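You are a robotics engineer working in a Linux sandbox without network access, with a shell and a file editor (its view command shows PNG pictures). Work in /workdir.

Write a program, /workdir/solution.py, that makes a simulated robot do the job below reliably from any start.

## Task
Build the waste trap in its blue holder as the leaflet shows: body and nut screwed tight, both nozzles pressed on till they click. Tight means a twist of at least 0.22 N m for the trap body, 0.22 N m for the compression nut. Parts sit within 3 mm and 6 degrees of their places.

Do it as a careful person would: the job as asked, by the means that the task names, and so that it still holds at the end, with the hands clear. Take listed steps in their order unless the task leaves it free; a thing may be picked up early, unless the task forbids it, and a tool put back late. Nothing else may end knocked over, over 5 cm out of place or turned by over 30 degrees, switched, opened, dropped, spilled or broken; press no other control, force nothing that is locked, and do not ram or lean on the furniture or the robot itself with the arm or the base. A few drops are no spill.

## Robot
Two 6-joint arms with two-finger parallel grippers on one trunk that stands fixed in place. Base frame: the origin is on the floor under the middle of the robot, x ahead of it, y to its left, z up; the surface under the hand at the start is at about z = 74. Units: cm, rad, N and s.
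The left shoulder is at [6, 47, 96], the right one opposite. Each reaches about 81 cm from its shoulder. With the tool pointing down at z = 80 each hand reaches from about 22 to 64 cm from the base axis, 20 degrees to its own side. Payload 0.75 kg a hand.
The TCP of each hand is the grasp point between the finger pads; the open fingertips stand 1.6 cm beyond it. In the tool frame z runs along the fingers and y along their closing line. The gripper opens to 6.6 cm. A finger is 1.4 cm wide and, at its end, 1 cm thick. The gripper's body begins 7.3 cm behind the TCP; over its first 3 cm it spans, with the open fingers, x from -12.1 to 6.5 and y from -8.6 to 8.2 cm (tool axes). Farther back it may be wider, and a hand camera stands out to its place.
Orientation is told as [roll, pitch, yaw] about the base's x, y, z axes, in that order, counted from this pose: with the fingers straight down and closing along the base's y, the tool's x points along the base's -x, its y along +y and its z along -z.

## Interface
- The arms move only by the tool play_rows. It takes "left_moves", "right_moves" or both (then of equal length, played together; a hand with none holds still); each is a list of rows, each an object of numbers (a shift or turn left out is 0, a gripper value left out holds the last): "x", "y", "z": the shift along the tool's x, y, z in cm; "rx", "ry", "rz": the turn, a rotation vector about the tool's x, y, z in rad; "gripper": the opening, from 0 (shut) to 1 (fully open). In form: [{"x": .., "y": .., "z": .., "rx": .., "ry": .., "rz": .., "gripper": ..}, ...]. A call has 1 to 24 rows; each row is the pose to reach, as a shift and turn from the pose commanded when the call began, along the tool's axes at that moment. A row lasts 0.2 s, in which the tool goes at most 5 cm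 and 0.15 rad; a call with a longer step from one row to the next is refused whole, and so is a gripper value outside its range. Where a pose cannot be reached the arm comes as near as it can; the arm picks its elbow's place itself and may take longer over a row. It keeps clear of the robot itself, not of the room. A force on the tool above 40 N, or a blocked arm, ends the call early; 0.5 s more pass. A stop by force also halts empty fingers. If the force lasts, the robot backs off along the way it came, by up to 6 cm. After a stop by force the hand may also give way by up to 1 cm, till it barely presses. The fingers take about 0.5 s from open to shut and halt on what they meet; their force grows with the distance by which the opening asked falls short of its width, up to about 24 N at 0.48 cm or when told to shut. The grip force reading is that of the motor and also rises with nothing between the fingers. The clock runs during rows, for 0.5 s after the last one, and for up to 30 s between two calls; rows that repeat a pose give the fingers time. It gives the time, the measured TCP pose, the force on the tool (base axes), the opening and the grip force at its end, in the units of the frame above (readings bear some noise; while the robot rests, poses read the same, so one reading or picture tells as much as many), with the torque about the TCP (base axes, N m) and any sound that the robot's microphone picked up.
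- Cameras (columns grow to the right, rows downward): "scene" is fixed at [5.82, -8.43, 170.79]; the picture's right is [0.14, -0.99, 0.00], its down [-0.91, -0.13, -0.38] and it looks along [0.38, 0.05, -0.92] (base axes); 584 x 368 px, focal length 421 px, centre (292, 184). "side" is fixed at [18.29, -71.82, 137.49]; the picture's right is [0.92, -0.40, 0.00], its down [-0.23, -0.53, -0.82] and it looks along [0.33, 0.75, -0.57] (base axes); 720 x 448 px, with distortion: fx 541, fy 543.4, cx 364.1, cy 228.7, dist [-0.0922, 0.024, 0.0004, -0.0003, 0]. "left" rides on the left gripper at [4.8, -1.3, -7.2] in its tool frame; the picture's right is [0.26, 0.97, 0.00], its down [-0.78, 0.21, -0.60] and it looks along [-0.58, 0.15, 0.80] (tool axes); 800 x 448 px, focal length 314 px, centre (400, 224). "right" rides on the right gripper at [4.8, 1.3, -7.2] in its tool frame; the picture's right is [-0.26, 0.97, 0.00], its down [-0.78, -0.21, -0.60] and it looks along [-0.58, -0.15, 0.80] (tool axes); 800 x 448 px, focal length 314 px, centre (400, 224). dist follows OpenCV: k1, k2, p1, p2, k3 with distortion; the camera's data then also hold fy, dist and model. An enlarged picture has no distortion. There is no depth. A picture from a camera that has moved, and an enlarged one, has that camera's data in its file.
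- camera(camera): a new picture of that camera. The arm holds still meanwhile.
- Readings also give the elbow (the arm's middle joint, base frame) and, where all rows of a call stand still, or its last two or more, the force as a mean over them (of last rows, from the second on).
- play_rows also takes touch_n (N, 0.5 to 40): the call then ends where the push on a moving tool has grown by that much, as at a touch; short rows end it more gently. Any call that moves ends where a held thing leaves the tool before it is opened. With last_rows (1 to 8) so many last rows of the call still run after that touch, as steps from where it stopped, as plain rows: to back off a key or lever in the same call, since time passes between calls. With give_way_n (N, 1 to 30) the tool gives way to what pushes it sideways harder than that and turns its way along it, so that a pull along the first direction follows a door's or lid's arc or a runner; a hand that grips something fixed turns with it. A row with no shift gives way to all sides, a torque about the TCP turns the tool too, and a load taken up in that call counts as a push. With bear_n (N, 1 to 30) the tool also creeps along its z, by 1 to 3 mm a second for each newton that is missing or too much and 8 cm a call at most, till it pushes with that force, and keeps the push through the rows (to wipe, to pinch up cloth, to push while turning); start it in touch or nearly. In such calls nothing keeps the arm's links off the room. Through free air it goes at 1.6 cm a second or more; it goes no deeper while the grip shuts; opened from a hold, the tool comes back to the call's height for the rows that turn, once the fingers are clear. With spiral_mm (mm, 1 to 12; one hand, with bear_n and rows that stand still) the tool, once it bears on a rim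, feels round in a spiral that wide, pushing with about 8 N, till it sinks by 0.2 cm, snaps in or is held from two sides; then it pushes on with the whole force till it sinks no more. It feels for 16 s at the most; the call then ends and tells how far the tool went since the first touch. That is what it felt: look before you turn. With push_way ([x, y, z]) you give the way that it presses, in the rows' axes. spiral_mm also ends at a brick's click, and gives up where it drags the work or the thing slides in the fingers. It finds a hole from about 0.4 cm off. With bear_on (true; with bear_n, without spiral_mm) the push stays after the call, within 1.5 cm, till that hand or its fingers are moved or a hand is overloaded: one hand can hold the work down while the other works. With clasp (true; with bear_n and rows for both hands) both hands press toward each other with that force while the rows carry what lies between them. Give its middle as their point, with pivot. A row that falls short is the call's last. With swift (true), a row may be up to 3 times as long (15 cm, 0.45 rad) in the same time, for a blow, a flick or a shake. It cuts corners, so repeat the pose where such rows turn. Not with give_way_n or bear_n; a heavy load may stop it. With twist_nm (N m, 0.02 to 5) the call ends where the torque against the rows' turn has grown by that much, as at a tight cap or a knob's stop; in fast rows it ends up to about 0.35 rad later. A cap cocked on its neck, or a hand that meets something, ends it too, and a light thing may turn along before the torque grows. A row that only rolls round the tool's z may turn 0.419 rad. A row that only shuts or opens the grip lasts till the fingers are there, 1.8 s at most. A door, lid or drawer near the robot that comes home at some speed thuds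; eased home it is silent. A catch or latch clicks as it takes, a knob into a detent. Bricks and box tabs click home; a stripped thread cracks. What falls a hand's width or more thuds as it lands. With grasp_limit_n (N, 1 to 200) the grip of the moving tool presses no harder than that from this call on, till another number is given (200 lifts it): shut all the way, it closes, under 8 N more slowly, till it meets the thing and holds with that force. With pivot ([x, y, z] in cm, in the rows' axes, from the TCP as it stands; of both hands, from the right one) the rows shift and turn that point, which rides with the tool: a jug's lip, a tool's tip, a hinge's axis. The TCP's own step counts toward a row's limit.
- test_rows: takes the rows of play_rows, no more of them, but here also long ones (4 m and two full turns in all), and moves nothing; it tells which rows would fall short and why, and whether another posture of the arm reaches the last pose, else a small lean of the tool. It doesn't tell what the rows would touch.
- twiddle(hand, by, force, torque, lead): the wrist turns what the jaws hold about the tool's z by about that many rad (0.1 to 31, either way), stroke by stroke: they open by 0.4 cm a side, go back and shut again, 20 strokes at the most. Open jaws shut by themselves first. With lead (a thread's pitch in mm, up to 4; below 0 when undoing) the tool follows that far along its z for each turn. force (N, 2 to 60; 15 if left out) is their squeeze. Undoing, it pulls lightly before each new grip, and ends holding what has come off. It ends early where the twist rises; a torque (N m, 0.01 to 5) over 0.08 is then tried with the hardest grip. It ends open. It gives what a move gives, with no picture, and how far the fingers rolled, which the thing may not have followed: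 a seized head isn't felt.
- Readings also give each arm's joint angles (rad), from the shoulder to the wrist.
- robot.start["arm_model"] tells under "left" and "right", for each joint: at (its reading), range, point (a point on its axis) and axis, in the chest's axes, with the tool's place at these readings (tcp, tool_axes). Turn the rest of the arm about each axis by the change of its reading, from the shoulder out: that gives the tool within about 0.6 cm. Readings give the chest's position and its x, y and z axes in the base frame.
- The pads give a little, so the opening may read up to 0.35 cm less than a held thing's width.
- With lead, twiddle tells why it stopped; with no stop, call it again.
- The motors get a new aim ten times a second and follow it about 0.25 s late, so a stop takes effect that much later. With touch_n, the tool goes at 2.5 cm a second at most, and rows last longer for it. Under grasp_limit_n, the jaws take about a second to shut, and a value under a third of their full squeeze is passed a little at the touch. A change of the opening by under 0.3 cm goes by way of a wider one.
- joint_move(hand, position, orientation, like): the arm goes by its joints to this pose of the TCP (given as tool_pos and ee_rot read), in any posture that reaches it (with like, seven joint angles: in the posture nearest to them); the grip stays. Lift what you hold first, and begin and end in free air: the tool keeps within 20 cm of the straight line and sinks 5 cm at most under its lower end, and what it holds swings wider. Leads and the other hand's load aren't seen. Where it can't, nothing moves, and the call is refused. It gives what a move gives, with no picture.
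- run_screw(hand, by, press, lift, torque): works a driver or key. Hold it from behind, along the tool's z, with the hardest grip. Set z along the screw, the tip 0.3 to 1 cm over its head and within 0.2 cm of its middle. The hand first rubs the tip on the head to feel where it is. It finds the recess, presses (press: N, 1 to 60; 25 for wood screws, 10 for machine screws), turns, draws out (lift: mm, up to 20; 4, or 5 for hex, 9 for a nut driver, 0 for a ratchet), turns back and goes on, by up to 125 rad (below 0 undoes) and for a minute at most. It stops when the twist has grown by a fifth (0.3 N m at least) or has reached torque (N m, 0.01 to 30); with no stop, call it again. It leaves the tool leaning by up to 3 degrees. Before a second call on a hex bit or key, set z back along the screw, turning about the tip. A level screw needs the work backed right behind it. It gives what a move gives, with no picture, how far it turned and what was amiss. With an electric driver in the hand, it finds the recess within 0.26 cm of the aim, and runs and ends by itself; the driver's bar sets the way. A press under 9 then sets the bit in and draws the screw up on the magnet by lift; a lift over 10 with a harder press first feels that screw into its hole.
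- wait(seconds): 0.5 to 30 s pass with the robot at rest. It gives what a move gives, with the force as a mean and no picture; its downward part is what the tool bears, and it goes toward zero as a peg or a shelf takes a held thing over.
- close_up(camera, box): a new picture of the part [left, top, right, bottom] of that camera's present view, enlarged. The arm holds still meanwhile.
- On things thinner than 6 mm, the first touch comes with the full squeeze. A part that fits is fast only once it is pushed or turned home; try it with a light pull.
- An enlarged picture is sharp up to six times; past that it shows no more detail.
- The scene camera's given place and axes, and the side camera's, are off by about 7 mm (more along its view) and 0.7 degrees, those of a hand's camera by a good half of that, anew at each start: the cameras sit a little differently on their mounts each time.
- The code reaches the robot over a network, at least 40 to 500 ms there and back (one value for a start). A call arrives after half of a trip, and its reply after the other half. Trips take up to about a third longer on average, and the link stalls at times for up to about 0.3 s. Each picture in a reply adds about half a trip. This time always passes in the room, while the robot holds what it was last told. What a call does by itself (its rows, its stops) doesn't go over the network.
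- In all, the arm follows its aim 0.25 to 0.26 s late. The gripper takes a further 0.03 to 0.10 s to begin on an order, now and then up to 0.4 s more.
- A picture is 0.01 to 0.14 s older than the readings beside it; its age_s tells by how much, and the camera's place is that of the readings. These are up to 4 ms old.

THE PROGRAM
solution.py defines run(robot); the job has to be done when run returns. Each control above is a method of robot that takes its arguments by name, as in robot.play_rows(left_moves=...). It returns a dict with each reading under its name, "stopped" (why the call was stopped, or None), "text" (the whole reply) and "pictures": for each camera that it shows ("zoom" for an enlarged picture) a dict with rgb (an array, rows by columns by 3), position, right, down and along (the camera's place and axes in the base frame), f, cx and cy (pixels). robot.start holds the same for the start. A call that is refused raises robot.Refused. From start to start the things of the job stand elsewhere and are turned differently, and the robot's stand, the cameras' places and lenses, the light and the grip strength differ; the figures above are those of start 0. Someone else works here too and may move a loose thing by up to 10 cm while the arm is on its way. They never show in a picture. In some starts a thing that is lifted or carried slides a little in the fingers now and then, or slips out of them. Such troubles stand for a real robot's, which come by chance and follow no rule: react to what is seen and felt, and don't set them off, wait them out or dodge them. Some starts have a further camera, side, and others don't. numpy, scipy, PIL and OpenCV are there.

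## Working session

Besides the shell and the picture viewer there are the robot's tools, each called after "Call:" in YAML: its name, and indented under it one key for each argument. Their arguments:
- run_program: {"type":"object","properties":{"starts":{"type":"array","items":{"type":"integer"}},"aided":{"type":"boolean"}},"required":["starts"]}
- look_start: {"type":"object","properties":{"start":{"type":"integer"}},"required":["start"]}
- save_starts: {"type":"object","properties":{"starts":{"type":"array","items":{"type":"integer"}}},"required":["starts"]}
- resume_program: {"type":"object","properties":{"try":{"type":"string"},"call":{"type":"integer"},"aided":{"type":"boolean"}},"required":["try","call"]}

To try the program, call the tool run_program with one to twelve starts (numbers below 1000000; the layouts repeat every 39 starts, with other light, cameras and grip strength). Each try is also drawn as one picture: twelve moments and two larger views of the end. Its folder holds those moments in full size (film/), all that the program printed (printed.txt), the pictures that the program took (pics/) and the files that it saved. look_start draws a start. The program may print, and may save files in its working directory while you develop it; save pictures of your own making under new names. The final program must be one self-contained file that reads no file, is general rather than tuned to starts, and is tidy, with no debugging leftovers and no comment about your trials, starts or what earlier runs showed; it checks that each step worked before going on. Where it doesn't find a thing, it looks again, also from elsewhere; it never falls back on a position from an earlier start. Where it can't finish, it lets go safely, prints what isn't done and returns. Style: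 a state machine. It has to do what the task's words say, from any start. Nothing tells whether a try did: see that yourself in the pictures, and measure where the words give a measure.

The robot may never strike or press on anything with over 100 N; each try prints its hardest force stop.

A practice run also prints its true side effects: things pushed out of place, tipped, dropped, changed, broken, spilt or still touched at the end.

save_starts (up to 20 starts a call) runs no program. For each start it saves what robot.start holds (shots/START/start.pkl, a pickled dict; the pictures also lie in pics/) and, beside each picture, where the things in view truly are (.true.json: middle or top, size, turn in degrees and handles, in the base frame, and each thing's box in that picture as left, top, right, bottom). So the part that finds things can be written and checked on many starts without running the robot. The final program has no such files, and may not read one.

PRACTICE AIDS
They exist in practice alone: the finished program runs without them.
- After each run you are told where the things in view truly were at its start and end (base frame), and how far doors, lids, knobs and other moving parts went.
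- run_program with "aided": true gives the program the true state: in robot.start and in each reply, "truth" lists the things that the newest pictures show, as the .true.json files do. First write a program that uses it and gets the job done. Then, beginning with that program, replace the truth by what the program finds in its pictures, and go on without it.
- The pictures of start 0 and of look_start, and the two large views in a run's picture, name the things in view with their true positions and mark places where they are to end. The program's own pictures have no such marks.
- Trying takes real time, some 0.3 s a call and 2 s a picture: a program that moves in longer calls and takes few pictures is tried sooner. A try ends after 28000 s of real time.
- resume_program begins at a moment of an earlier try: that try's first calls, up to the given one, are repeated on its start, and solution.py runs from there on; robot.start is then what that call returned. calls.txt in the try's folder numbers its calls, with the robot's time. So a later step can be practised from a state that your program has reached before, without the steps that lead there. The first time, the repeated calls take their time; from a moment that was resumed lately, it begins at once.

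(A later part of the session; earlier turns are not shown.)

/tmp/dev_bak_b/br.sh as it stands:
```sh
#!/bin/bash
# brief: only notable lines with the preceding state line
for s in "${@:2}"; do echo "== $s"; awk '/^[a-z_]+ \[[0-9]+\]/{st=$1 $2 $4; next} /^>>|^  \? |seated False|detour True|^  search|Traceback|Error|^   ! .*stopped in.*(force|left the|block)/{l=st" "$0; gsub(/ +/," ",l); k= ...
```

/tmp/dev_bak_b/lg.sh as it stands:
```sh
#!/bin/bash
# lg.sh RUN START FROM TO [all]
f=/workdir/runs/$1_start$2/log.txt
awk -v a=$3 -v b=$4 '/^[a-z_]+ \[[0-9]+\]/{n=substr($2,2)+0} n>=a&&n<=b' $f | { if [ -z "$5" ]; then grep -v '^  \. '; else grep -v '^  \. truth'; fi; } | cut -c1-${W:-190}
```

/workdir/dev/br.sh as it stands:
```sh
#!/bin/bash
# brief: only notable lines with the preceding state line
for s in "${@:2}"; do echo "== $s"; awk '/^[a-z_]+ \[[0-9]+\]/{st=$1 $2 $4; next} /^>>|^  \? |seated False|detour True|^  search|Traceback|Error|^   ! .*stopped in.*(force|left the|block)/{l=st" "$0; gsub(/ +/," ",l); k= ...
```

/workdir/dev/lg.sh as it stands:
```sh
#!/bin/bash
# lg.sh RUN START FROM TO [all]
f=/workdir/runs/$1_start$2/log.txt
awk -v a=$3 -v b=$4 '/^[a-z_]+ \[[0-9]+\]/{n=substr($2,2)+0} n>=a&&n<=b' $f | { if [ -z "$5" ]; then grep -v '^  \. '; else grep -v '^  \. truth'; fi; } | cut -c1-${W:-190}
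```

```bash
cd /workdir/dev; cat p6_linkage.py p7_arm.py p4_shapes.py devhook.py
```

```text
# ---------------------------------------------------------------- arm geometry

UPPER_ARM, FOREARM, WRIST = np.array([5.955, 0.0, 30.0]), 30.0, 19.97
DOWN = np.diag([-1.0, 1.0, -1.0])


def hand_axes(yaw, pitch=0.0):
    """Tool axes with the fingers down, then swung toward the heading yaw by pitch."""
    return rot_z(yaw) @ rot_y(-pitch) @ DOWN


class Linkage:
    """The six joints of one arm."""

    def __init__(self, model, chest):
        self.shoulder = np.array(model["point"][1]) + chest
        self.sense = -np.sign(model["axis"][0][2])
        self.limits = np.delete(np.array(model["range"]), 2, axis=0)

    def chain(self, q):
        """Elbow, wrist and tool pose at joint angles q."""
        R = rot_z(-self.sense * q[0]) @ rot_y(q[1])
        elbow = self.shoulder + R @ UPPER_ARM
        R = R @ rot_y(q[2] - np.pi / 2)
        wrist = elbow + FOREARM * R[:, 0]
        R = R @ rot_x(-self.sense * q[3]) @ rot_y(q[4]) @ rot_x(-self.sense * q[5])
        return elbow, wrist, pose(wrist + WRIST * R[:, 0], R @ rot_y(np.pi / 2))

    def tool(self, q):
        return self.chain(q)[2]

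    def solve(self, T):
        """Joint angles for a tool pose, elbow up and wrist bent down, or None beyond reach."""
        w = T[:3, 3] - WRIST * T[:3, 2] - self.shoulder
        upper, span = np.linalg.norm(UPPER_ARM), np.linalg.norm(w)
        if not 12 < span < upper + FOREARM - 0.01:
            return None
        bearing, r = np.arctan2(w[1], w[0]), np.hypot(w[0], w[1])
        tip = np.arctan2(r, w[2]) - np.arccos((upper ** 2 + span ** 2 - FOREARM ** 2) / (2 * upper * span))
        slope = np.arctan2(upper * np.cos(tip) - w[2], r - upper * np.sin(tip))
        q1 = tip - np.arctan2(UPPER_ARM[0], UPPER_ARM[2])
        W = (rot_z(bearing) @ rot_y(slope)).T @ T[:3, :3] @ rot_y(-np.pi / 2)
        rolls = np.arctan2(W[1, 0], -W[2, 0]), np.arctan2(W[0, 1], W[0, 2])
        return np.array([-self.sense * bearing, q1, slope + np.pi / 2 - q1, -self.sense * rolls[0],
                         np.arccos(np.clip(W[0, 0], -1, 1)), -self.sense * rolls[1]])

    def allows(self, q, margin=0.0):
        """Whether q keeps off the joints' stops, a stretched elbow and a straight wrist."""
        inside = (q > self.limits[:, 0] + 0.03 + margin) & (q < self.limits[:, 1] - 0.03 - margin)
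        return inside.all() and q[2] > 0.36 + margin and q[4] > 0.15 + margin

    def bearing(self, p):
        return np.arctan2(p[1] - self.shoulder[1], p[0] - self.shoulder[0])


# ---------------------------------------------------------------- one arm with its hand and camera

OPEN = 6.6
# Half the dead band that friction gives each joint: the command must lead the joint by this much.
DEAD_BAND = np.array([0.002, 0.0135, 0.007, 0.003, 0.003, 0.002])
# How far the readings may be off: the six joints, the shoulder's place, and the hand on the wrist.
FAULT_SPREAD = np.array([0.008, 0.012, 0.012, 0.035, 0.035, 0.06, 0.4, 0.4, 0.4, 0.1, 0.1, 0.25, 0.005, 0.005, 0.02])
LOCAL_SPREAD = np.array([0.08, 0.08, 0.08, 0.004, 0.004, 0.004])


class Arm:
    """Moves one hand by true poses. Its pictures teach it how these differ from its readings."""

    def __init__(self, robot, side):
        self.robot, self.side = robot, side
        self.held, self.held_width, self.clicked, self.shunned = None, 0.0, False, []
        self.linkage = Linkage(robot.start["arm_model"][side], np.array(robot.start["chest position"]))
        self.faults, self.fault_spread, self.local_fault = np.zeros(15), np.diag(FAULT_SPREAD ** 2), np.zeros(6)
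        self.tool, self.lead, self.trim, self.gains = Frame(np.eye(4)), np.zeros(6), np.zeros(6), np.ones(3)
        self.fingers = [Frame(np.eye(4), self.tool, solid) for solid in FINGERS.values()]
        self.q = np.delete(robot.start[side + "_joint angles"], 2)
        self.fitted_at = self.q
        self.read(robot.start)
        self.mount = inverse(self.linkage.tool(self.q)) @ camera_pose(robot.start["pictures"][side])
        self.camera = Frame(self.mount, self.tool)
        self.home = self.joints(pose((24, np.sign(self.linkage.shoulder[1]) * 45, 106), DOWN))

    def model(self, q, faults):
        return shifted(self.linkage.tool(q + faults[:6]), faults[6:9]) @ untwist(faults[9:])

    def true(self, q):
        """The pose that the tool truly has when the joints read q."""
        return self.model(q, self.faults) @ untwist(self.local_fault)

    def joints(self, T):
        """The joint readings that put the tool truly at T, or None beyond reach."""
        T = T @ inverse(untwist(self.faults[9:]) @ untwist(self.local_fault))
        q = self.linkage.solve(shifted(T, -self.faults[6:9]))
        return None if q is None else q - self.faults[:6]

    def note(self, reading):
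        q = self.linkage.solve(reading)
        if q is not None:
            self.local_fault *= np.exp(-np.abs(q - self.q).max() / 0.4)
            self.q = q
        self.tool.local = self.true(self.q)

    def read(self, reply):
        value = {key[len(self.side) + 1:]: item for key, item in reply.items() if key.startswith(self.side + "_")}
        self.note(pose(value["tool_pos"], Rotation.from_euler("xyz", value["ee_rot"]).as_matrix() @ DOWN))
        self.opening, self.reply = value["opening"], reply
        self.force, self.moment = np.array(value.get("mean force", value["force"])), np.array(value["moment"])
        for sign, finger in zip(FINGERS, self.fingers):
            finger.local = pose((0, sign * self.opening / 2, 0))

    def view(self):
        """A new picture from the hand's camera."""
        picture, before = self.robot.camera(camera=self.side)["pictures"][self.side], self.q
        self.note(camera_pose(picture) @ inverse(self.mount))
        self.lead = self.lead - (self.q - before)
        return View(picture, self.camera, self.gains)

    def find_fingers(self, view):
        """Learns from the open fingers in a view how the camera truly sits on the hand."""
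        self.camera.believe([0.3, 0.3, 0.4, 0.004, 0.004, 0.004])
        align(view, self.fingers, self.fingers, self.camera)
        fit([view], self.fingers, self.fingers, (8, 4, 2), [self.camera])
        self.camera.believe(None)

    def fault_slopes(self):
        here = inverse(self.model(self.q, self.faults))
        return np.column_stack([twist(here @ self.model(self.q, self.faults + step)) / 1e-4
                                for step in 1e-4 * np.eye(15)])

    def doubt(self):
        """Lets a fit move the tool as far as its true pose is still unknown."""
        slopes = self.fault_slopes()
        self.tool.local = self.model(self.q, self.faults)
        self.tool.believe(slopes @ self.fault_spread @ slopes.T + np.diag(LOCAL_SPREAD ** 2))
        self.tool.local = self.true(self.q)

    def learn(self):
        """Takes the fitted pose of the tool into the estimate of the readings' faults."""
        gain = self.fault_spread @ self.fault_slopes().T @ np.linalg.inv(self.tool.spread)
        self.faults = self.faults + gain @ self.tool.drift()
        self.fault_spread = self.fault_spread + 0.7 * gain @ (self.tool.fitted_spread - self.tool.spread) @ gain.T
        self.local_fault, self.fitted_at = twist(inverse(self.model(self.q, self.faults)) @ self.tool.T), self.q

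    def play(self, path, opening=None, touching=False, **options):
        """Follows joint readings row by row, with the command ahead of each joint by its dead band.

        In free air the command then falls back, so that the joints rest. In touch it stays as a push."""
        last, lead, wanted, commands = self.q, self.lead, np.clip(self.lead, -DEAD_BAND, DEAD_BAND), []
        for q in path:
            moving = np.abs(q - last) > 0.0015
            wanted, last = np.where(moving, np.sign(q - last) * DEAD_BAND, wanted), np.where(moving, q, last)
            lead = wanted if len(path) < 4 else lead + np.clip(wanted - lead, -0.008, 0.008)
            commands.append(q + lead)
        if path and not touching:
            commands += [commands[-1], commands[-1], path[-1]]
        before, through = self.q, self.command(commands, opening, **options)
        if not touching:
            self.lead = np.where(np.abs(self.q - before) > 0.002, 0.6, 0.0) * self.lead
            if not through:
                raise Trouble(f"the {self.side} hand was stopped on its way")
        return through

    def command(self, commands, opening=None, **options):
        """Sends joint commands as they are, and tells whether they all ran."""
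        for first in range(0, len(commands), 24):
            origin, part = inverse(self.linkage.tool(self.q + self.lead)), commands[first:first + 24]
            grip = {} if opening is None else {"gripper": min(opening / OPEN, 1.0)}
            rows = [dict(zip(("x", "y", "z", "rx", "ry", "rz"), twist(origin @ self.linkage.tool(q)).tolist()), **grip)
                    for q in part]
            self.send("play_rows", **{self.side + "_moves": rows}, **options)
            if self.reply["stopped"]:
                return False
            self.lead = part[-1] - self.q
        return True

    def send(self, control, **arguments):
        self.read(getattr(self.robot, control)(**arguments))
        self.lead = np.zeros(6)
        self.clicked = self.clicked or any(sound in self.reply["text"] for sound in ("click", "snap"))
        if self.held and self.opening < 0.5 * self.held_width:
            raise Trouble(f"the {self.held.name} has left the fingers")

    @property
    def torque(self):
        """The torque of the last joint."""
        return abs(self.moment @ self.linkage.tool(self.q)[:3, 2])

    def stay(self, opening=None, rows=1, **options):
        """Holds the command as it is, and moves only the fingers."""
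        aim, row = self.q + self.lead, {"x": 0.0} if opening is None else {"gripper": min(opening / OPEN, 1.0)}
        self.send("play_rows", **{self.side + "_moves": [row] * rows}, **options)
        self.lead = aim - self.q

    def line(self, T, pace):
        """Joint readings along the straight way to a true pose, as far as the arm reaches."""
        start, turn = self.tool.T, rot_log(self.tool.T[:3, :3].T @ T[:3, :3])
        shift, path = T[:3, 3] - start[:3, 3], []
        count = int(max(np.linalg.norm(shift) / pace, np.linalg.norm(turn) / min(0.06 * pace, 0.1))) + 1
        for share in np.arange(1, count + 1) / count:
            q = self.joints(pose(start[:3, 3] + share * shift, start[:3, :3] @ rot_exp(share * turn)))
            if q is None or not self.linkage.allows(q) or np.abs(q - (path[-1] if path else self.q)).max() > 1:
                break
            path.append(q)
        return path

    def move(self, T, pace=1.5, **options):
        return self.play(self.line(T, pace), **options)

    def sweep(self, *stops):
        """Goes through joint readings by the direct way of the joints, starting and ending gently."""
        fine = np.vstack([self.q] + [np.linspace(a, b, int(np.abs(b - a).max() / 0.04) + 2)[1:]
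                                     for a, b in zip((self.q, *stops), stops)])
        poses = [self.linkage.tool(q) for q in fine]
        steps = np.array([twist(inverse(a) @ b) for a, b in zip(poses, poses[1:])])
        rows = np.maximum(np.linalg.norm(steps[:, :3], axis=1) / 3.8, np.linalg.norm(steps[:, 3:], axis=1) / 0.115)
        gone = np.cumsum(rows) - rows / 2
        times = np.r_[0, np.cumsum(rows / np.minimum(0.25 + 0.3 * np.minimum(gone, rows.sum() - gone), 1))]
        ticks = np.linspace(0, times[-1], int(times[-1]) + 2)[1:]
        return self.play(list(np.column_stack([np.interp(ticks, times, angles) for angles in fine.T])))

    def miss(self, T, point):
        """How far a point of the tool is from where the pose T would put it."""
        return carry(self.tool.T, point) - carry(T, point)

    def settle(self, T, point=(0, 0, 0), across=0.05, height=0.15, tries=6):
        """Corrects small errors of a point of the tool, at last by the light wrist joints alone."""
        for _ in range(tries):
            miss, turn = self.miss(T, point), rot_log(self.tool.T[:3, :3] @ T[:3, :3].T)
            if abs(miss[2]) > height or np.linalg.norm(miss[:2]) > 0.3 or np.linalg.norm(turn) > 0.025:
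                self.move(T)
            elif np.linalg.norm(miss[:2]) > across:
                self.play([self.q + self.wrist_turn(-miss[:2], point)])
            else:
                return True
        return False

    def stroke(self, T, wobble=0):
        """Pushes the held part toward the tool pose T. The wrist alone keeps its foot in line, and wobbles it."""
        foot, wrist = self.held.local[:3, 3], pose(-WRIST * UP)
        if (q := self.joints(T)) is None or np.abs(q - self.q).max() > 0.5:
            raise Trouble("the seat is out of reach")
        axis, path = unit(foot + WRIST * UP), [(self.q + q + self.trim) / 2, q + self.trim]
        turn = min(0.08 * wobble, 0.22, 0.04 / (np.linalg.norm(T[:2, :3] @ axis) + 0.01))
        for phase in np.arange(1, 12 if wobble else 0) * np.pi / 6:
            turned = T @ wrist @ pose(R=rot_exp(turn * np.sin(phase) * axis)) @ inverse(wrist)
            aside = 0.22 * (wobble - 1) * np.array([np.cos(phase), np.sin(phase)])
            path.append(q + self.trim + wrap(self.joints(turned) - q).clip(-0.5, 0.5) + self.wrist_turn(aside, foot))
        self.play(path + [q + self.trim], touching=True)
        self.trim = np.clip(self.trim + self.wrist_turn(-0.8 * self.miss(T, foot)[:2], foot), -0.04, 0.04)

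    def wrist_turn(self, shift, point):
        """The turn of the wrist that shifts a point of the tool sideways by that much."""
        turns = np.eye(6)[3:5]
        slopes = np.column_stack([self.miss(self.true(self.q - 0.001 * turn), point)[:2] / 0.001 for turn in turns])
        return np.linalg.solve(slopes.T @ slopes + 4 * np.eye(2), slopes.T @ shift) @ turns


# ---------------------------------------------------------------- the things of the job, z = 0 at the foot

def turned(paint, *profile, at=None):
    return Lathe(profile, paint, at)


def holder_shape():
    wall = [(3.92, 1.2), (3.92, 2.82), (2.8, 2.82), (2.61, 2.65), (2.61, 1.2)]
    sides = [Block([(*hexagon(r)[j], z) for r, z in wall for j in (k - 1, k)], SLATE) for k in range(6)]
    screws = [turned(STEEL, (0, 1.1), (0.3, 1.1), (0.3, 1.42), (0, 1.42), at=pose((x, y, 0)))
              for x in (-4, 4) for y in (-5, 5)]
    return Solid(box(-4.98, 4.98, -5.97, 5.97, 0, 1.2, SLATE), *sides, *screws)


def leaflet_shape():
    """A sheet that leans back from its foot; only its lower edges stand out against the table."""
    sheet = [[(0.525 * z + back, y, z) for back in (0, 0.3) for z in heights for y in (-21, 21)]
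             for heights in ((0.1, 10), (10, 26.3))]
    return Solid(Block(sheet[0], WHITE, [(0, 1), (0, 2), (1, 3)]), Block(sheet[1], WHITE, []))


def body_shape():
    shell = turned(WHITE, (2.9, 0), (2.9, 5.77), (2.2, 5.77), (2.2, 7.8), (1.89, 7.8), (1.64, 7.35),
                   (1.64, 5.5), (2.5, 5.5), (2.5, 0))
    outlet = turned(WHITE, (0, 2.51), (1.6, 2.51), (1.6, 4.52), (1.95, 4.52), (1.95, 6), (1.33, 6), (1.33, 3),
                    (0, 3), at=pose((0, 0, 3.48), rot_y(np.pi / 2)))
    return Solid(shell, outlet)


def pipe_shape():
    tube = turned(WHITE, (1.28, 0), (1.6, 0), (1.6, 10.03), (2.1, 10.03), (2.1, 11.5), (1.28, 11.5))
    sockets = [turned(WHITE, (0, 6.4), (1.255, 6.4), (1.255, 9.5), (0.86, 9.5), (0.86, 8), (0, 8),
                      at=pose((side * 4.8, 0, 0))) for side in (-1, 1)]
    arms = [turned(WHITE, (0, 1.36), (0.91, 1.36), (0.91, 3.9), (0, 3.9),
                   at=pose((0, 0, 7), rot_y(side * np.pi / 2))) for side in (-1, 1)]
    return Solid(tube, *sockets, *arms)


def finger_shape(side):
    """One finger in the tool frame, with y counted from its pad."""
    mirror = [1, side, 1]
    blade = [(0.87, -0.04, 1.6), (0.87, 0.16, 1.6), (-0.11, -0.04, 1.6), (-0.11, 0.16, 1.6),
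             (1.78, 0.4, -3), (1.78, 2.18, -3), (-2.11, 0.51, -4), (-2.11, 2.2, -4)]
    root = [(1.8, 0.5, -3), (1.8, 2.3, -3), (-2.3, 0.6, -4), (-2.3, 2.3, -4),
            (-3.4, 0.8, -7.3), (-3.4, 2.4, -7.3), (2.2, 0.7, -7.3), (2.2, 2.4, -7.3)]
    knuckle = [(2 + 1.25 * np.cos(t), y, 1.25 * np.sin(t) - 5.6) for t in np.arange(10) * np.pi / 5
               for y in (0.55, 2.35)]
    return Solid(Block(np.multiply(blade, mirror), BLACK, [(1, 5), (0, 2), (2, 6)]),
                 Block(np.multiply(root, mirror), BLACK, []), Block(np.multiply(knuckle, mirror), BLACK, []))


FINGERS = {side: finger_shape(side) for side in (1, -1)}

SHAPES = {
    "holder": holder_shape(),
    "mat": Solid(box(-12, 22, -25, 25, -1, -0.5, MAT, [])),
    "neighbours": Solid(*(box(-14, 28, side * near, side * 70, 0, high, NOTHING)
                          for side in (1, -1) for near, high in ((32.5, 2), (37, 8)))),
    "board": Solid(box(-3.6, 3.6, -19, 19, 0, 0.78, SAGE), box(-3.4, 3.4, 14.15, 15.9, 0.78, 1.58, SAGE),
                   turned(SAGE, (0, 0.78), (1.21, 0.78), (1.21, 2.85), (0, 2.85), at=pose((0, -12.5, 0)))),
    "leaflet": leaflet_shape(),
    "bottom": Solid(turned(WHITE, (0, 2.02), (2.82, 2.02), (2.82, 4.06), (2.44, 4.06), (2.44, 5.6), (2.11, 5.6),
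                           (2.11, 2.48), (0, 2.48)), prism(hexagon(2.44), 0, 2.02, WHITE)),
    "catcher": Solid(turned(BLUE, (0, 0), (1.85, 0), (1.97, 0.15), (1.97, 2.28), (1.73, 2.28), (1.73, 0.2),
                            (0.355, 0.2), (0.355, 3.78), (0.65, 3.78), (0.65, 5), (0, 5))),
    "seal": Solid(turned(BLACK, (2.57, 0), (2.825, 0), (2.88, 0.055), (2.88, 0.445), (2.825, 0.5), (2.57, 0.5),
                         (2.515, 0.445), (2.515, 0.055))),
    "body": body_shape(),
    "cone": Solid(turned(RED, (1.65, 0), (1.72, 0), (1.87, 0.45), (2.145, 0.45), (2.145, 0.9), (1.68, 0.9))),
    "nut": Solid(turned(GREY, (2.3, 0), (2.64, 0), (2.64, 2.2), (1.78, 2.2), (1.64, 2.05), (1.64, 1.9),
                        (2.3, 1.9))),
    "pipe": pipe_shape(),
    "valve": Solid(turned(YELLOW, (0, 0), (0.69, 0), (0.8, 0.12), (0.8, 1.47), (0.6, 1.47), (0.6, 2.68),
                          (0.48, 2.8), (0, 2.8))),
    "nozzle": Solid(turned(GREY, (1.3, 0), (1.62, 0), (1.62, 1.3), (1.02, 1.3), (1.05, 3.8), (0.9, 4.4),
                           (0.68, 4.4), (0.68, 1), (1.3, 1))),
    "washer": Solid(turned(GREEN, (0.95, 0), (1.2, 0), (1.2, 0.73), (1.99, 0.73), (1.99, 1.2), (0.95, 1.2))),
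}




# ================================================================ DEV ONLY
import pickle, time, os, sys, traceback
NAME={'trap bottom':'bottom','crumb catcher':'catcher','large seal':'seal','cone washer':'cone','inlet pipe':'pipe','check valve':'valve','inlet washer':'washer','trap body':'body','compression nut':'nut','hose nozzle':'nozzle','parts board':'board'}
np.set_printoptions(precision=2,suppress=True,linewidth=200)
JOB=[None]
class Proxy:
    def __init__(s,robot): s.robot=robot; s.n=0; s.start=robot.start; s.Refused=robot.Refused; s.truth=robot.start.get('truth'); s.t=0
    def __getstate__(s): return dict(n=s.n,start=dict(s.start,pictures={k:dict(p,rgb=np.zeros(p['rgb'].shape[:2]+(0,))) for k,p in s.start['pictures'].items()}),truth=None,t=s.t)
    def __getattr__(s,k):
        if k.startswith('__') or k=='robot': raise AttributeError(k)
        def call(**kw):
            r=getattr(s.robot,k)(**kw); s.n+=1; s.t=r.get('time',s.t)
            if r.get('truth'): s.truth=r['truth']
            if k not in('camera','close_up'):
                lines=[l for l in r['text'].split('\n') if not l.startswith(('left','right','chest','time','stopped','stops so far'))]
                if lines or r['stopped']: log(f'   ! [{s.n}] {(r["stopped"] or "").split("; the commanded")[0]} | '+' '.join(lines)[:300])
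            return r
        return call
def log(*a):
    with open('log.txt','a') as f: __builtins__['print'](*a,file=f) if isinstance(__builtins__,dict) else __builtins__.print(*a,file=f)
def print(*a): log('>>',*a); sys.stdout.write(' '.join(map(str,a))+'\n')
def draw(view,room,tag,spacing=5.0):
    im=np.clip(view.rgb[:,:,::-1],0,255).astype(np.uint8).copy()
    for t in room:
        o=Outline(view,t,room,spacing)
        for p in o.pixels:
            q=p.round().astype(int); im[q[1],q[0]]=(0,255,255) if hasattr(t,'name') else (255,0,255)
    cv2.imwrite(f'v_{tag}.jpg',im,[cv2.IMWRITE_JPEG_QUALITY,90])
def tw(x): return f'{x[:3]} {np.degrees(x[3:]).round(1)}'
def wrapped(cls,name):
    def deco(f):
        old=getattr(cls,name); g=lambda self,*a,**k: f(old,self,*a,**k); g.__name__=name; setattr(cls,name,g)
    return deco
@wrapped(Room,'look')
def _(old,self,arm,*a):
    f0,l0=arm.faults.copy(),arm.local_fault.copy(); before={t:t.local for t in self.things}
    view=old(self,arm,*a); d=twist(inverse(arm.model(arm.q,f0)@untwist(l0))@arm.tool.T)
    draw(view,self.in_sight(),f'{self.robot.n:03d}')
    mv={t:twist(inverse(before[t])@t.local) for t in self.things}
    log(f'  . look {self.robot.n} {arm.side[0]} {tw(d)}', ' '.join(f'{t.name}{tw(m)}' for t,m in mv.items() if np.linalg.norm(m[:3])>.12 or np.linalg.norm(m[3:5])>.02))
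    return view
@wrapped(Room,'pin')
def _(old,self,view,t):
    T=t.T; a=agreement(view,t,self.in_sight()); m=old(self,view,t)
    if m!=a: draw(view,self.in_sight(),f'{self.robot.n:03d}')
    log(f'  {"." if m==a and m>.3 else "?"} pin {t.name} {a:.2f}'+(f' -> {m:.2f} moved {t.T[:3,3]-T[:3,3]} lean {np.degrees(lean(T)):.0f}->{np.degrees(lean(t.T)):.0f}' if m!=a else ''))
    return m
@wrapped(Room,'search')
def _(old,self,view,name,*a):
    t=old(self,view,name,*a)
    if t is None or JOB[0].arm is not None or lean(t.T)>.2: log(f'  search {name}:',t and f'{t.middle} lean {np.degrees(lean(t.T)):.0f}')
    return t
@wrapped(Room,'revise')
def _(old,self,view):
    old(self,view); draw(view,self.things,f'{self.robot.n:03d}',4)
def where():
    j=JOB[0]; T=j.seating(j.part); a=j.arm
    return f'{T[:3,3]} lean {np.degrees(lean(T)):.1f} yaw {np.degrees(heading(j.part.T)):.0f} F {a.force.round()} op {a.opening}'
def truth():
    j=JOB[0]
    if j.robot.truth: log('  . truth',' '.join(f"{NAME[u['name']]} {np.round(np.array(u['centre'][:2])-j.room.holder.T[:2,3],1)} {u['foot_top_z'][0]} t{u['tilt']} y{u['yaw']:.0f};" for u in j.robot.truth if u['name'] in NAME and np.linalg.norm(u['centre'][:2]-j.room.holder.T[:2,3])<6 and u['centre'][2]>76))
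@wrapped(Arm,'play')
def _(old,self,path,*a,**k):
    r=old(self,path,*a,**k)
    if k.get('touching') and len(path)>1 and JOB[0].steps: log('  . touch',where())
    return r
@wrapped(Job,'grip')
def _(old,self,w):
    miss=self.arm.miss(self.part.T@self.way.hold.T,PINCH)
    try: old(self,w)
    finally: log(f'  . grip {self.arm.opening} of {w}',miss)
@wrapped(Job,'wind')
def _(old,self,angle,rate):
    q=self.arm.q[5]; r=old(self,angle,rate); log(f'  . wind {angle:.2f} got {abs(self.arm.q[5]-q):.2f} M {self.arm.torque:.2f}',where()); return r
@wrapped(Job,'tighten')
def _(old,self):
    q=self.arm.q[5]; r=old(self); log(f'  tighten {r} by {abs(self.arm.q[5]-q):.3f} M {self.arm.torque:.2f}',where()); return r
def state(name):
    @wrapped(Job,name)
    def _(old,self):
        log(f'{name} [{self.robot.n}] t={self.robot.t:.0f}', self.step.name if self.steps else '')
        if name in('choose','screw') and self.setbacks==0: save(self,name)
        t0=time.process_time(); step=self.steps and self.step; r=old(self)
        if name=='choose' and r==self.fetch:
            w=self.way; log(f'  plan {w.arm.side} score {w.score:.2f} pitch {np.degrees(w.hold.pitch):.0f} detour {w.detour} from {w.thing.middle} lean {np.degrees(lean(w.thing.T)):.0f} {w.thing.name} to {w.goal[:3,3]} lean {np.degrees(lean(w.goal)):.0f} cpu {time.process_time()-t0:.1f}')
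        if name=='check':
            T=self.part.local; log(f'  seated {r==self.advance} {step.name} {T[:3,3]-[step.aside,0,0]} lean {np.degrees(lean(T)):.1f} yaw {np.degrees(heading(self.part.T)):.0f} (seat {step.seat})'); truth()
        if name in('hover','stuck'): log('  . after',where())
        return r
for _n in 'survey search choose fetch set_down hover insert stuck press release check screw recover finish'.split(): state(_n)
class Saver(pickle.Pickler):
    def persistent_id(s,o):
        if isinstance(o,type) and globals().get(o.__name__) is o and o.__module__==__name__: return ('g',o.__name__)
        if isinstance(o,Solid):
            for k,v in list(SHAPES.items())+list(FINGERS.items()):
                if v is o: return ('s',k)
        if isinstance(o,Step):
            for k,v in enumerate(STEPS):
                if v is o: return ('t',k)
        if isinstance(o,View): return ('n',0)
class Loader(pickle.Unpickler):
    def persistent_load(s,p): return {'g':lambda k:globals()[k],'s':lambda k:{**SHAPES,**FINGERS}[k],'t':lambda k:STEPS[k],'n':lambda k:None}[p[0]](p[1])
def save(job,tag):
    for a in job.arms: a.reply={k:v for k,v in a.reply.items() if k!='pictures'}
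    with open(f'ck_{job.robot.n:03d}_{tag}.pkl','wb') as f: Saver(f).dump(job)
def compare(job):
    for u in job.robot.truth or ():
        if u['name'] in NAME:
            ts=job.room.named(NAME[u['name']])
            if not ts: log('  MISSING',u['name'],u['centre']); continue
            t=min(ts,key=lambda t:np.linalg.norm(t.middle-u['centre'])); e=t.middle-u['centre']; dl=np.degrees(lean(t.T))-u['tilt']
            log('  '+('BAD' if np.linalg.norm(e)>1.0 or abs(dl)>20 else '.'),t.name,e.round(1),f'lean {np.degrees(lean(t.T)):.0f} true {u["tilt"]}')
def surveyed(robot):
    job=JOB[0]=Job(Proxy(robot)); job.robot.truth=None; seen={}
    old=job.room.calibrate
    def cal(view):
        views=old(view); [draw(v,job.room.in_sight(),f'cal{i}') for i,v in enumerate(views)]; return views
    job.room.calibrate=cal
    job.survey(); del job.room.calibrate; job.robot.truth=robot.camera(camera='scene').get('truth'); compare(job); log('missing',job.room.missing()); save(job,'choose')
def run(robot):
    try:
        if RESUME=='survey': return surveyed(robot)
        if RESUME:
            job=Loader(open(RESUME,'rb')).load(); job.robot.robot=robot; job.robot.Refused=robot.Refused; first=RESUME.rsplit('_',1)[1][:-4]
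        else: job,first=Job(Proxy(robot)),'survey'
        JOB[0]=job; job.run(getattr(job,first))
    except Exception: log(traceback.format_exc())
RESUME=None
```

```bash
cd /workdir/dev; bash br.sh 026 123 128 131 138 117; cat dry.py; cat d2.sh
```

```text
== 123
fetch[14]bottom >> Setback: the fingers don't get round the bottom
check[85]catcher ? pin catcher 0.38 -> 0.44 moved [ 0.1 -0.05 -0.15] lean 0->0
choose[116]body plan left score -0.00 pitch 6 detour True from [46.05 18.19 74.61] lean 0 washer to [48.8 21.79 74. ] lean 0 cpu 9.7
fetch[205]cone ? pin cone 0.25 -> 0.60 moved [-0.35 -0. -0.26] lean 2->19
fetch[401]nozzle ? pin nozzle 0.42 -> 0.48 moved [ 0.06 -0.22 -0. ] lean 1->3
release[428]nozzle ! [431] stopped in row 3 (left hand): the held thing left the tool | 
check[433]nozzle ? pin nozzle 0.40 -> 0.47 moved [-0.01 0.02 0.13] lean 0->4
release[457]nozzle ! [460] stopped in row 3 (right hand): the held thing left the tool | 
finish[492] >> The trap is built.
== 128
survey[0]bottom search pipe: [ 57.78 -29.46 76.48] lean 90
fetch[44]catcher ? pin catcher 0.00
search[48]catcher search catcher: [45.79 20.07 76.49] lean 0
check[213]cone ? pin cone 0.43 -> 0.64 moved [-0.14 0.02 0.1 ] lean 3->7
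check[213]cone >> Setback: the cone isn't home yet
check[213]cone seated False cone [ 0.09 -0.23 7.62] lean 6.5 yaw 61 (seat 7.42)
check[227]cone ? pin cone 0.57 -> 0.63 moved [ 0.05 0. -0.03] lean 1->4
choose[304]pipe plan right score -2.30 pitch -95 detour True from [ 58.13 -28.37 76.3 ] lean 92 pipe to [ 57.46 -26.47 76.12] lean 90 cpu 25.3
set_down[315]pipe ? pin pipe 0.23 -> 0.71 moved [ 0.07 0.01 -0.63] lean 90->87
fetch[474]washer ? pin washer 0.63 -> 0.71 moved [-0.05 0.02 0. ] lean 1->3
finish[501] >> The trap is built.
== 131
hover[29]bottom ? pin bottom 0.22 -> 0.37 moved [-0.22 -0.27 -0.36] lean 4->3
fetch[176]cone ? pin cone 0.26 -> 0.64 moved [ 0.09 0.27 -0.18] lean 4->18
stuck[198]cone >> Setback: the cone doesn't go in
hover[229]nut ? pin nut 0.19 -> 0.38 moved [ 0.04 -0.01 -0.41] lean 2->1
fetch[416]nozzle ? pin nozzle 0.28
finish[473] >> The trap is built.
== 138
fetch[42]catcher ? pin catcher 0.00
search[45]catcher search catcher: [39.66 12.38 76.5 ] lean 0
stuck[192]cone >> Setback: the cone doesn't go in
fetch[449]washer ? pin washer 0.13 -> 0.63 moved [-1.04 -0.14 0.28] lean 0->25
fetch[451]washer ? pin washer 0.55 -> 0.69 moved [-0.05 -0.01 0.04] lean 24->23
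check[479]washer ? pin pipe 0.29
finish[480] >> The trap is built.
== 117
survey[0]bottom search pipe: [ 47.24 -19.19 76.02] lean 85
survey[0]bottom search valve: [ 36.76 -14.41 74.79] lean 90
hover[26]bottom ! [27] stopped in row 13 (right hand): the held thing left the tool | 
hover[26]bottom >> Setback: the bottom has left the fingers
search[30]bottom search nozzle: [ 32.89 -19.68 76.21] lean 0
search[30]bottom search valve: None
search[30]bottom search bottom: [ 37.85 -14. 76.79] lean 0
fetch[40]bottom ? pin bottom 0.28
hover[49]bottom ? pin bottom 0.29
stuck[63]bottom >> Setback: the bottom doesn't go in
set_down[66]bottom ? pin bottom 0.25
fetch[77]bottom ? pin bottom 0.30
fetch[77]bottom ? pin bottom 0.29
fetch[77]bottom ? pin bottom 0.26
stuck[100]bottom ? pin bottom 0.25
stuck[100]bottom >> Setback: the bottom doesn't go in
hover[102]bottom ? pin bottom 0.25
stuck[116]bottom ? pin bottom 0.26
stuck[116]bottom >> Setback: the bottom doesn't go in
hover[118]bottom ? pin bottom 0.25
hover[118]bottom ? pin bottom 0.26
stuck[132]bottom >> Setback: the bottom doesn't go in
set_down[135]bottom ? pin bottom 0.26
fetch[147]bottom ? pin bottom 0.28
hover[156]bottom ? pin bottom 0.15 -> 0.30 moved [-0.06 -0.18 -0.59] lean 1->3
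hover[156]bottom ? pin bottom 0.30
stuck[193]bottom ? pin bottom 0.16 -> 0.24 moved [-0.32 -0.86 -0.04] lean 3->14
check[198]bottom ? pin bottom 0.09 -> 0.32 moved [-0.25 0.26 -0.24] lean 0->10
check[198]bottom >> Setback: the bottom isn't home yet
check[198]bottom seated False bottom [-0.22 0.26 1.58] lean 10.0 yaw -177 (seat 1.2)
fetch[202]bottom ? pin bottom 0.21 -> 0.35 moved [ 0. -0.88 0.5 ] lean 12->27
fetch[202]bottom ? pin bottom 0.24
hover[214]bottom ? pin bottom 0.28
stuck[231]bottom ? pin bottom 0.26
stuck[231]bottom >> Setback: the bottom doesn't go in
hover[233]bottom >> Setback: a place is out of reach
set_down[234]bottom ? pin bottom 0.24 -> 0.33 moved [ 0.25 -0.14 -0.07] lean 1->6
set_down[234]bottom ? pin bottom 0.19 -> 0.29 moved [0.27 0.07 0.01] lean 0->5
choose[243]bottom plan left score -2.91 pitch 0 detour True from [38.2 12.82 77.89] lean 0 body to [32.26 10.01 74. ] lean 0 cpu 27.2
fetch[243]bottom ? pin body 0.04 -> 0.61 moved [ 0.87 -5.26 0.12] lean 1->0
choose[263]bottom >> Setback: there is no way to grip the bottom
finish[277]bottom >> Not done: bottom, catcher, seal, body, cone, nut, pipe, valve, valve, nozzle, nozzle, washer
# dry run of planner and routes: dry.py MODE rooms...   MODE: plain | moved | fallen[:name]
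import sys; ARGS=sys.argv[1:]; sys.argv=sys.argv[:1]
exec(open('/workdir/dev/plantest.py').read().split("def load(")[0])
def room(s):
    r=type('R',(),{})(); r.start=pickle.load(open(f'/workdir/shots/{s}/start.pkl','rb')); j=Job(r)
    L=pickle.load(open(f'/workdir/dev/rooms/{s}.pkl','rb')); H=L[0][1]
    if not any(n=='board' for n,_ in L): L.append(('board',pose(H[:3,3]+(17,0,0))))
    j.room.things=[Thing(n,T) for n,T in L]; j.room.holder=j.room.things[0]
    for t in j.room.things:
        if t.name=='leaflet' and abs(t.T[0,3]-H[0,3]-31)<.01: t.local=shifted(t.T,(-3,0,0))
        if t.name=='valve' and lean(t.T)>2.5: t.local=resting('valve',t.middle,np.eye(3))
        if t.name=='pipe' and t.T[2,3]>76 and lean(t.T)<.2: t.local=shifted(t.T,UP*(74.78-t.T[2,3]))
    for a in j.arms: put(a,a.home); a.opening=OPEN
    B=j.room.named('board')[0]; j.hidden={}
    if s in(13,16,17,19,24):
        t=j.room.named('seal')[0]; t.local=dropped('seal',t.T,j.room.things)
        t=j.room.named('cone')[0]; t.local=dropped('cone',t.T,j.room.things)
    for n,c,tilt in {21:[('washer',(63.1,-4.5,75),24)],12:[('cone',(64.6,9.4,75),18)],9:[('washer',(52.9,4.3,75),24)],1:[('cone',(57.6,7.1,75.1),22)],6:[('cone',(63.3,15.9,75),19)],14:[('cone',(65.6,-11,75),19)],19:[('washer',(47.8,-5.1,74.8),13)]}.get(s,[]):
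        t=j.room.named(n)[0]; l=carry(inverse(B.T),c); d=B.T[:3,0]*np.sign(l[0]) if abs(l[1])<18 else B.T[:3,1]*np.sign(l[1])
        if s==19: d=unit((c-H[:3,3])*[1,1,0])
        R=swing(UP,UP+np.tan(np.radians(tilt))*d); j.hidden[t]=dropped(n,pose(c-R@t.solid.middle,R)); t.local=resting(n,np.array(c),np.eye(3))
        t.local=dropped(n,t.T,j.room.things)
    return j
def put(arm,q): arm.q=q; arm.tool.local=arm.true(q)
def go(j,arm,T):
    for o in j.arms:
        if o is not arm and np.abs(o.q-o.home).max()>.1:
            if route(o,o.home,j.room.obstacles()) is None: return '!HOME'
            put(o,o.home)
    q=arm.joints(T)
    if q is None or not arm.linkage.allows(q): return '!REACH'
    r=route(arm,q,j.room.obstacles(arm.held)); put(arm,q)
    return '!ROUTE' if r is None else ''
def free_spot(j,p,R,near,dice,radius):
    for _ in range(200):
        pt=near+np.r_[dice.uniform(-radius,radius,2),0]; T=dropped(p.name,resting(p.name,pt,R),j.room.things)
        rel=pt-j.room.holder.T[:3,3]
        if -11<rel[0]<13 and abs(rel[1])<28 and gap(Thing(p.name,T),j.room.obstacles(p))>.3: return T
    return p.T
def through(j,mode,seed=0):
    out=''; dice=np.random.default_rng(seed); hit=set(); only=mode.partition(':')[2]
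    while j.steps:
        t0=time.time(); n=len(j.steps)
        if only and j.step.name!=only:
            p=j.room.loose(j.step.name)[0]; p.local=j.place(j.step.seat,-np.pi/2); p.hang(j.base); p.built=True; j.steps.pop(0); continue
        if mode!='plain' and n not in hit:
            hit.add(n); p=j.room.loose(j.step.name)[0]; p.sure=True
            if mode.startswith('moved'): p.local=free_spot(j,p,p.T[:3,:3],p.middle,dice,8)
            else:
                opts=[R for R,h in attitudes(p.name) if h>0]; R=opts[dice.integers(len(opts))] if opts else np.eye(3)
                p.local=free_spot(j,p,R,p.middle+(j.room.holder.T[:3,3]-p.middle)*dice.uniform(0,.8),dice,5)
                out+=f' <{p.name[:3]} {np.degrees(lean(p.T)):.0f} at {(p.middle-j.room.holder.T[:3,3])[:2].round().astype(int).tolist()}>'.replace(', ',',')
        try: j.plan()
        except Trouble as e: out+=f' !!{j.step.name}'; p=j.room.loose(j.step.name)[0]; p.local=j.place(j.step.seat,-np.pi/2); p.hang(j.base); p.built=True; j.steps.pop(0); j.detours=0; continue
        w=j.way; a=w.arm; p=w.thing; p.sure=True
        if p in j.hidden and mode=='plain': p.local=j.hidden.pop(p); out+=' (lean)'; continue
        out+=f" {p.name[:3]}{('>' if lean(w.goal)<.6 else '~') if w.detour else ''}{a.side[0]}{np.degrees(w.hold.pitch):.0f}"+(f'({w.score:.1f})' if w.score<-1.5 else '')+(f'[{time.time()-t0:.0f}s]' if time.time()-t0>8 else '')
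        T=p.T@w.hold.T; a.opening=OPEN if ease(a,shifted(T,5*away(T)),OPEN,j.room.obstacles(p),0*UP)>=-1 else w.hold.wide
        out+=go(j,a,shifted(T,5*away(T))); put(a,a.joints(T)); p.hang(a.tool); a.held=p; a.opening=w.hold.width; put(a,a.joints(shifted(T,2.5*UP)))
        out+=go(j,a,shifted(w.goal,3*UP)@inverse(p.local) if w.detour else j.aim(j.step.entry+2)).lower()
        T=w.goal@w.hold.T; p.hang(None); a.held=None; a.opening=OPEN
        if w.detour: p.local=settled(p.name,w.goal); j.detours+=1
        else: p.local=j.place(j.step.seat,-np.pi/2 if p.name=='body' else heading(w.goal)); p.hang(j.base); p.built=True; j.steps.pop(0); j.detours=0
        put(a,a.joints(T)); path=a.line(shifted(T,(j.over_tips(T)+2.5)*away(T)),.7); put(a,path[-1])
    return out
if __name__=='__main__':
    for s in map(int,ARGS[1:]):
        for mode in ARGS[0].split(','): print(s,through(room(s%25),mode,s),flush=True)
cd /workdir/dev; cat p[0-9a-z]_*.py > lib.py; m=$1; shift; A=(); B=(); i=0; for s in "$@"; do if ((i++%2)); then B+=($s); else A+=($s); fi; done
export OMP_NUM_THREADS=1 OPENBLAS_NUM_THREADS=1; python3 dry.py $m ${A[@]} > /tmp/a.txt 2>&1 & python3 dry.py $m ${B[@]} > /tmp/b.txt 2>&1; wait; cat /tmp/a.txt /tmp/b.txt | sort -s -n
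```

```bash
cd /workdir/runs/026_start117; ls; ls pics | head -40; bash ../../dev/lg.sh 026 117 0 50 all; sed -n 20,32p calls.txt | cut -c1-250
```

```text
calls.txt
ck_013_choose.pkl
film
film.png
log.txt
pics
printed.txt
solution.py
v_009.jpg
v_016.jpg
v_018.jpg
v_020.jpg
v_026.jpg
v_038.jpg
v_040.jpg
v_042.jpg
v_044.jpg
v_049.jpg
v_051.jpg
v_053.jpg
v_064.jpg
v_068.jpg
v_075.jpg
v_077.jpg
v_079.jpg
v_081.jpg
v_086.jpg
v_088.jpg
v_090.jpg
v_101.jpg
v_104.jpg
v_106.jpg
v_117.jpg
v_120.jpg
v_122.jpg
v_133.jpg
v_138.jpg
v_145.jpg
v_147.jpg
v_149.jpg
v_151.jpg
v_156.jpg
v_159.jpg
v_161.jpg
v_194.jpg
v_199.jpg
v_202.jpg
v_205.jpg
v_207.jpg
v_214.jpg
v_216.jpg
v_218.jpg
v_232.jpg
v_236.jpg
v_243.jpg
v_245.jpg
v_247.jpg
v_251.jpg
v_253.jpg
v_263.jpg
v_274.jpg
000_left.json
000_left.png
000_right.json
000_right.png
000_scene.json
000_scene.png
000_side.json
000_side.png
004_scene.json
004_scene.png
005_zoom.json
005_zoom.png
006_zoom.json
006_zoom.png
007_zoom.json
007_zoom.png
008_zoom.json
008_zoom.png
009_zoom.json
009_zoom.png
010_zoom.json
010_zoom.png
014_left.json
014_left.png
015_right.json
015_right.png
020_right.json
020_right.png
023_right.json
023_right.png
025_right.json
025_right.png
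033_right.json
033_right.png
041_scene.json
041_scene.png
042_zoom.json
042_zoom.png
043_zoom.json
043_zoom.png
survey [0] t=0 bottom
  search pipe: [ 47.24 -19.19  76.02] lean 85
  search valve: [ 36.76 -14.41  74.79] lean 90
choose [13] t=29 bottom
  . look 16 r [ 0.32 -0.16  0.1 ] [ 0.1  0.2 -0. ] 
  plan right score -0.00 pitch 11 detour False from [49.17 -4.07 76.77] lean 0 bottom to [41.21 -4.03 75.2 ] lean 0 cpu 3.4
fetch [16] t=46 bottom
  . look 18 r [-0.01 -0.08  0.14] [-0.  -0.1  0.1] 
  . pin bottom 0.60
  . look 20 r [ 0.01  0.01 -0.02] [-0.1  0.   0. ] 
  . pin bottom 0.57
  . grip 5.46 of 5.64 [ 0.05 -0.08 -0.01]
  . look 26 r [-0.01 -0.01  0.01] [0. 0. 0.] 
  . pin bottom 0.50
hover [26] t=68 bottom
   ! [27] stopped in row 13 (right hand): the held thing left the tool | 
>> Setback: the bottom has left the fingers
recover [27] t=73 bottom
search [30] t=78 bottom
  search nozzle: [ 32.89 -19.68  76.21] lean 0
  search valve: None
  search bottom: [ 37.85 -14.    76.79] lean 0
choose [38] t=83 bottom
  . look 40 r [ 0.08  0.2  -0.07] [ 0.2  0.3 -0.2] bottom[-0.14 -0.19 -0.01] [-0.3  0.1  0. ]
  plan right score -0.10 pitch 11 detour False from [ 37.7  -14.17  76.78] lean 0 bottom to [41.21 -4.03 75.2 ] lean 0 cpu 3.0
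fetch [40] t=94 bottom
  . look 42 r [-0.05  0.1  -0.04] [-0.3 -0.1 -0. ] bottom[ 0.03  0.16 -0.03] [ 0.2 -1.   0. ]
  . pin bottom 0.32
  . look 44 r [ 0.02  0.04 -0.01] [-0.  0. -0.] 
  . pin bottom 0.31
  . grip 5.48 of 5.64 [-0.08  0.02 -0.01]
  . look 49 r [ 0.    0.02 -0.02] [ 0.  -0.1 -0. ] 
  ? pin bottom 0.28
hover [49] t=116 bottom
  . look 51 r [-0.06 -0.08  0.01] [-0.   0.   0.1] 
  ? pin bottom 0.28
  . look 53 r [-0.02 -0.    0.03] [-0. -0. -0.] 
  ? pin bottom 0.29
  . after [ 0.04 -0.02  3.52] lean 0.5 yaw -60 F [-5. -7. -3.] op 5.44
20 56.2 s camera
21 60.2 s play_rows
22 61.8 s play_rows
23 63.3 s play_rows
24 65.4 s play_rows
25 67.6 s play_rows
26 67.8 s camera
27 72.6 s play_rows
28 73.8 s play_rows
29 76.1 s play_rows
30 77.5 s play_rows
31 82.7 s play_rows
32 82.9 s camera
```

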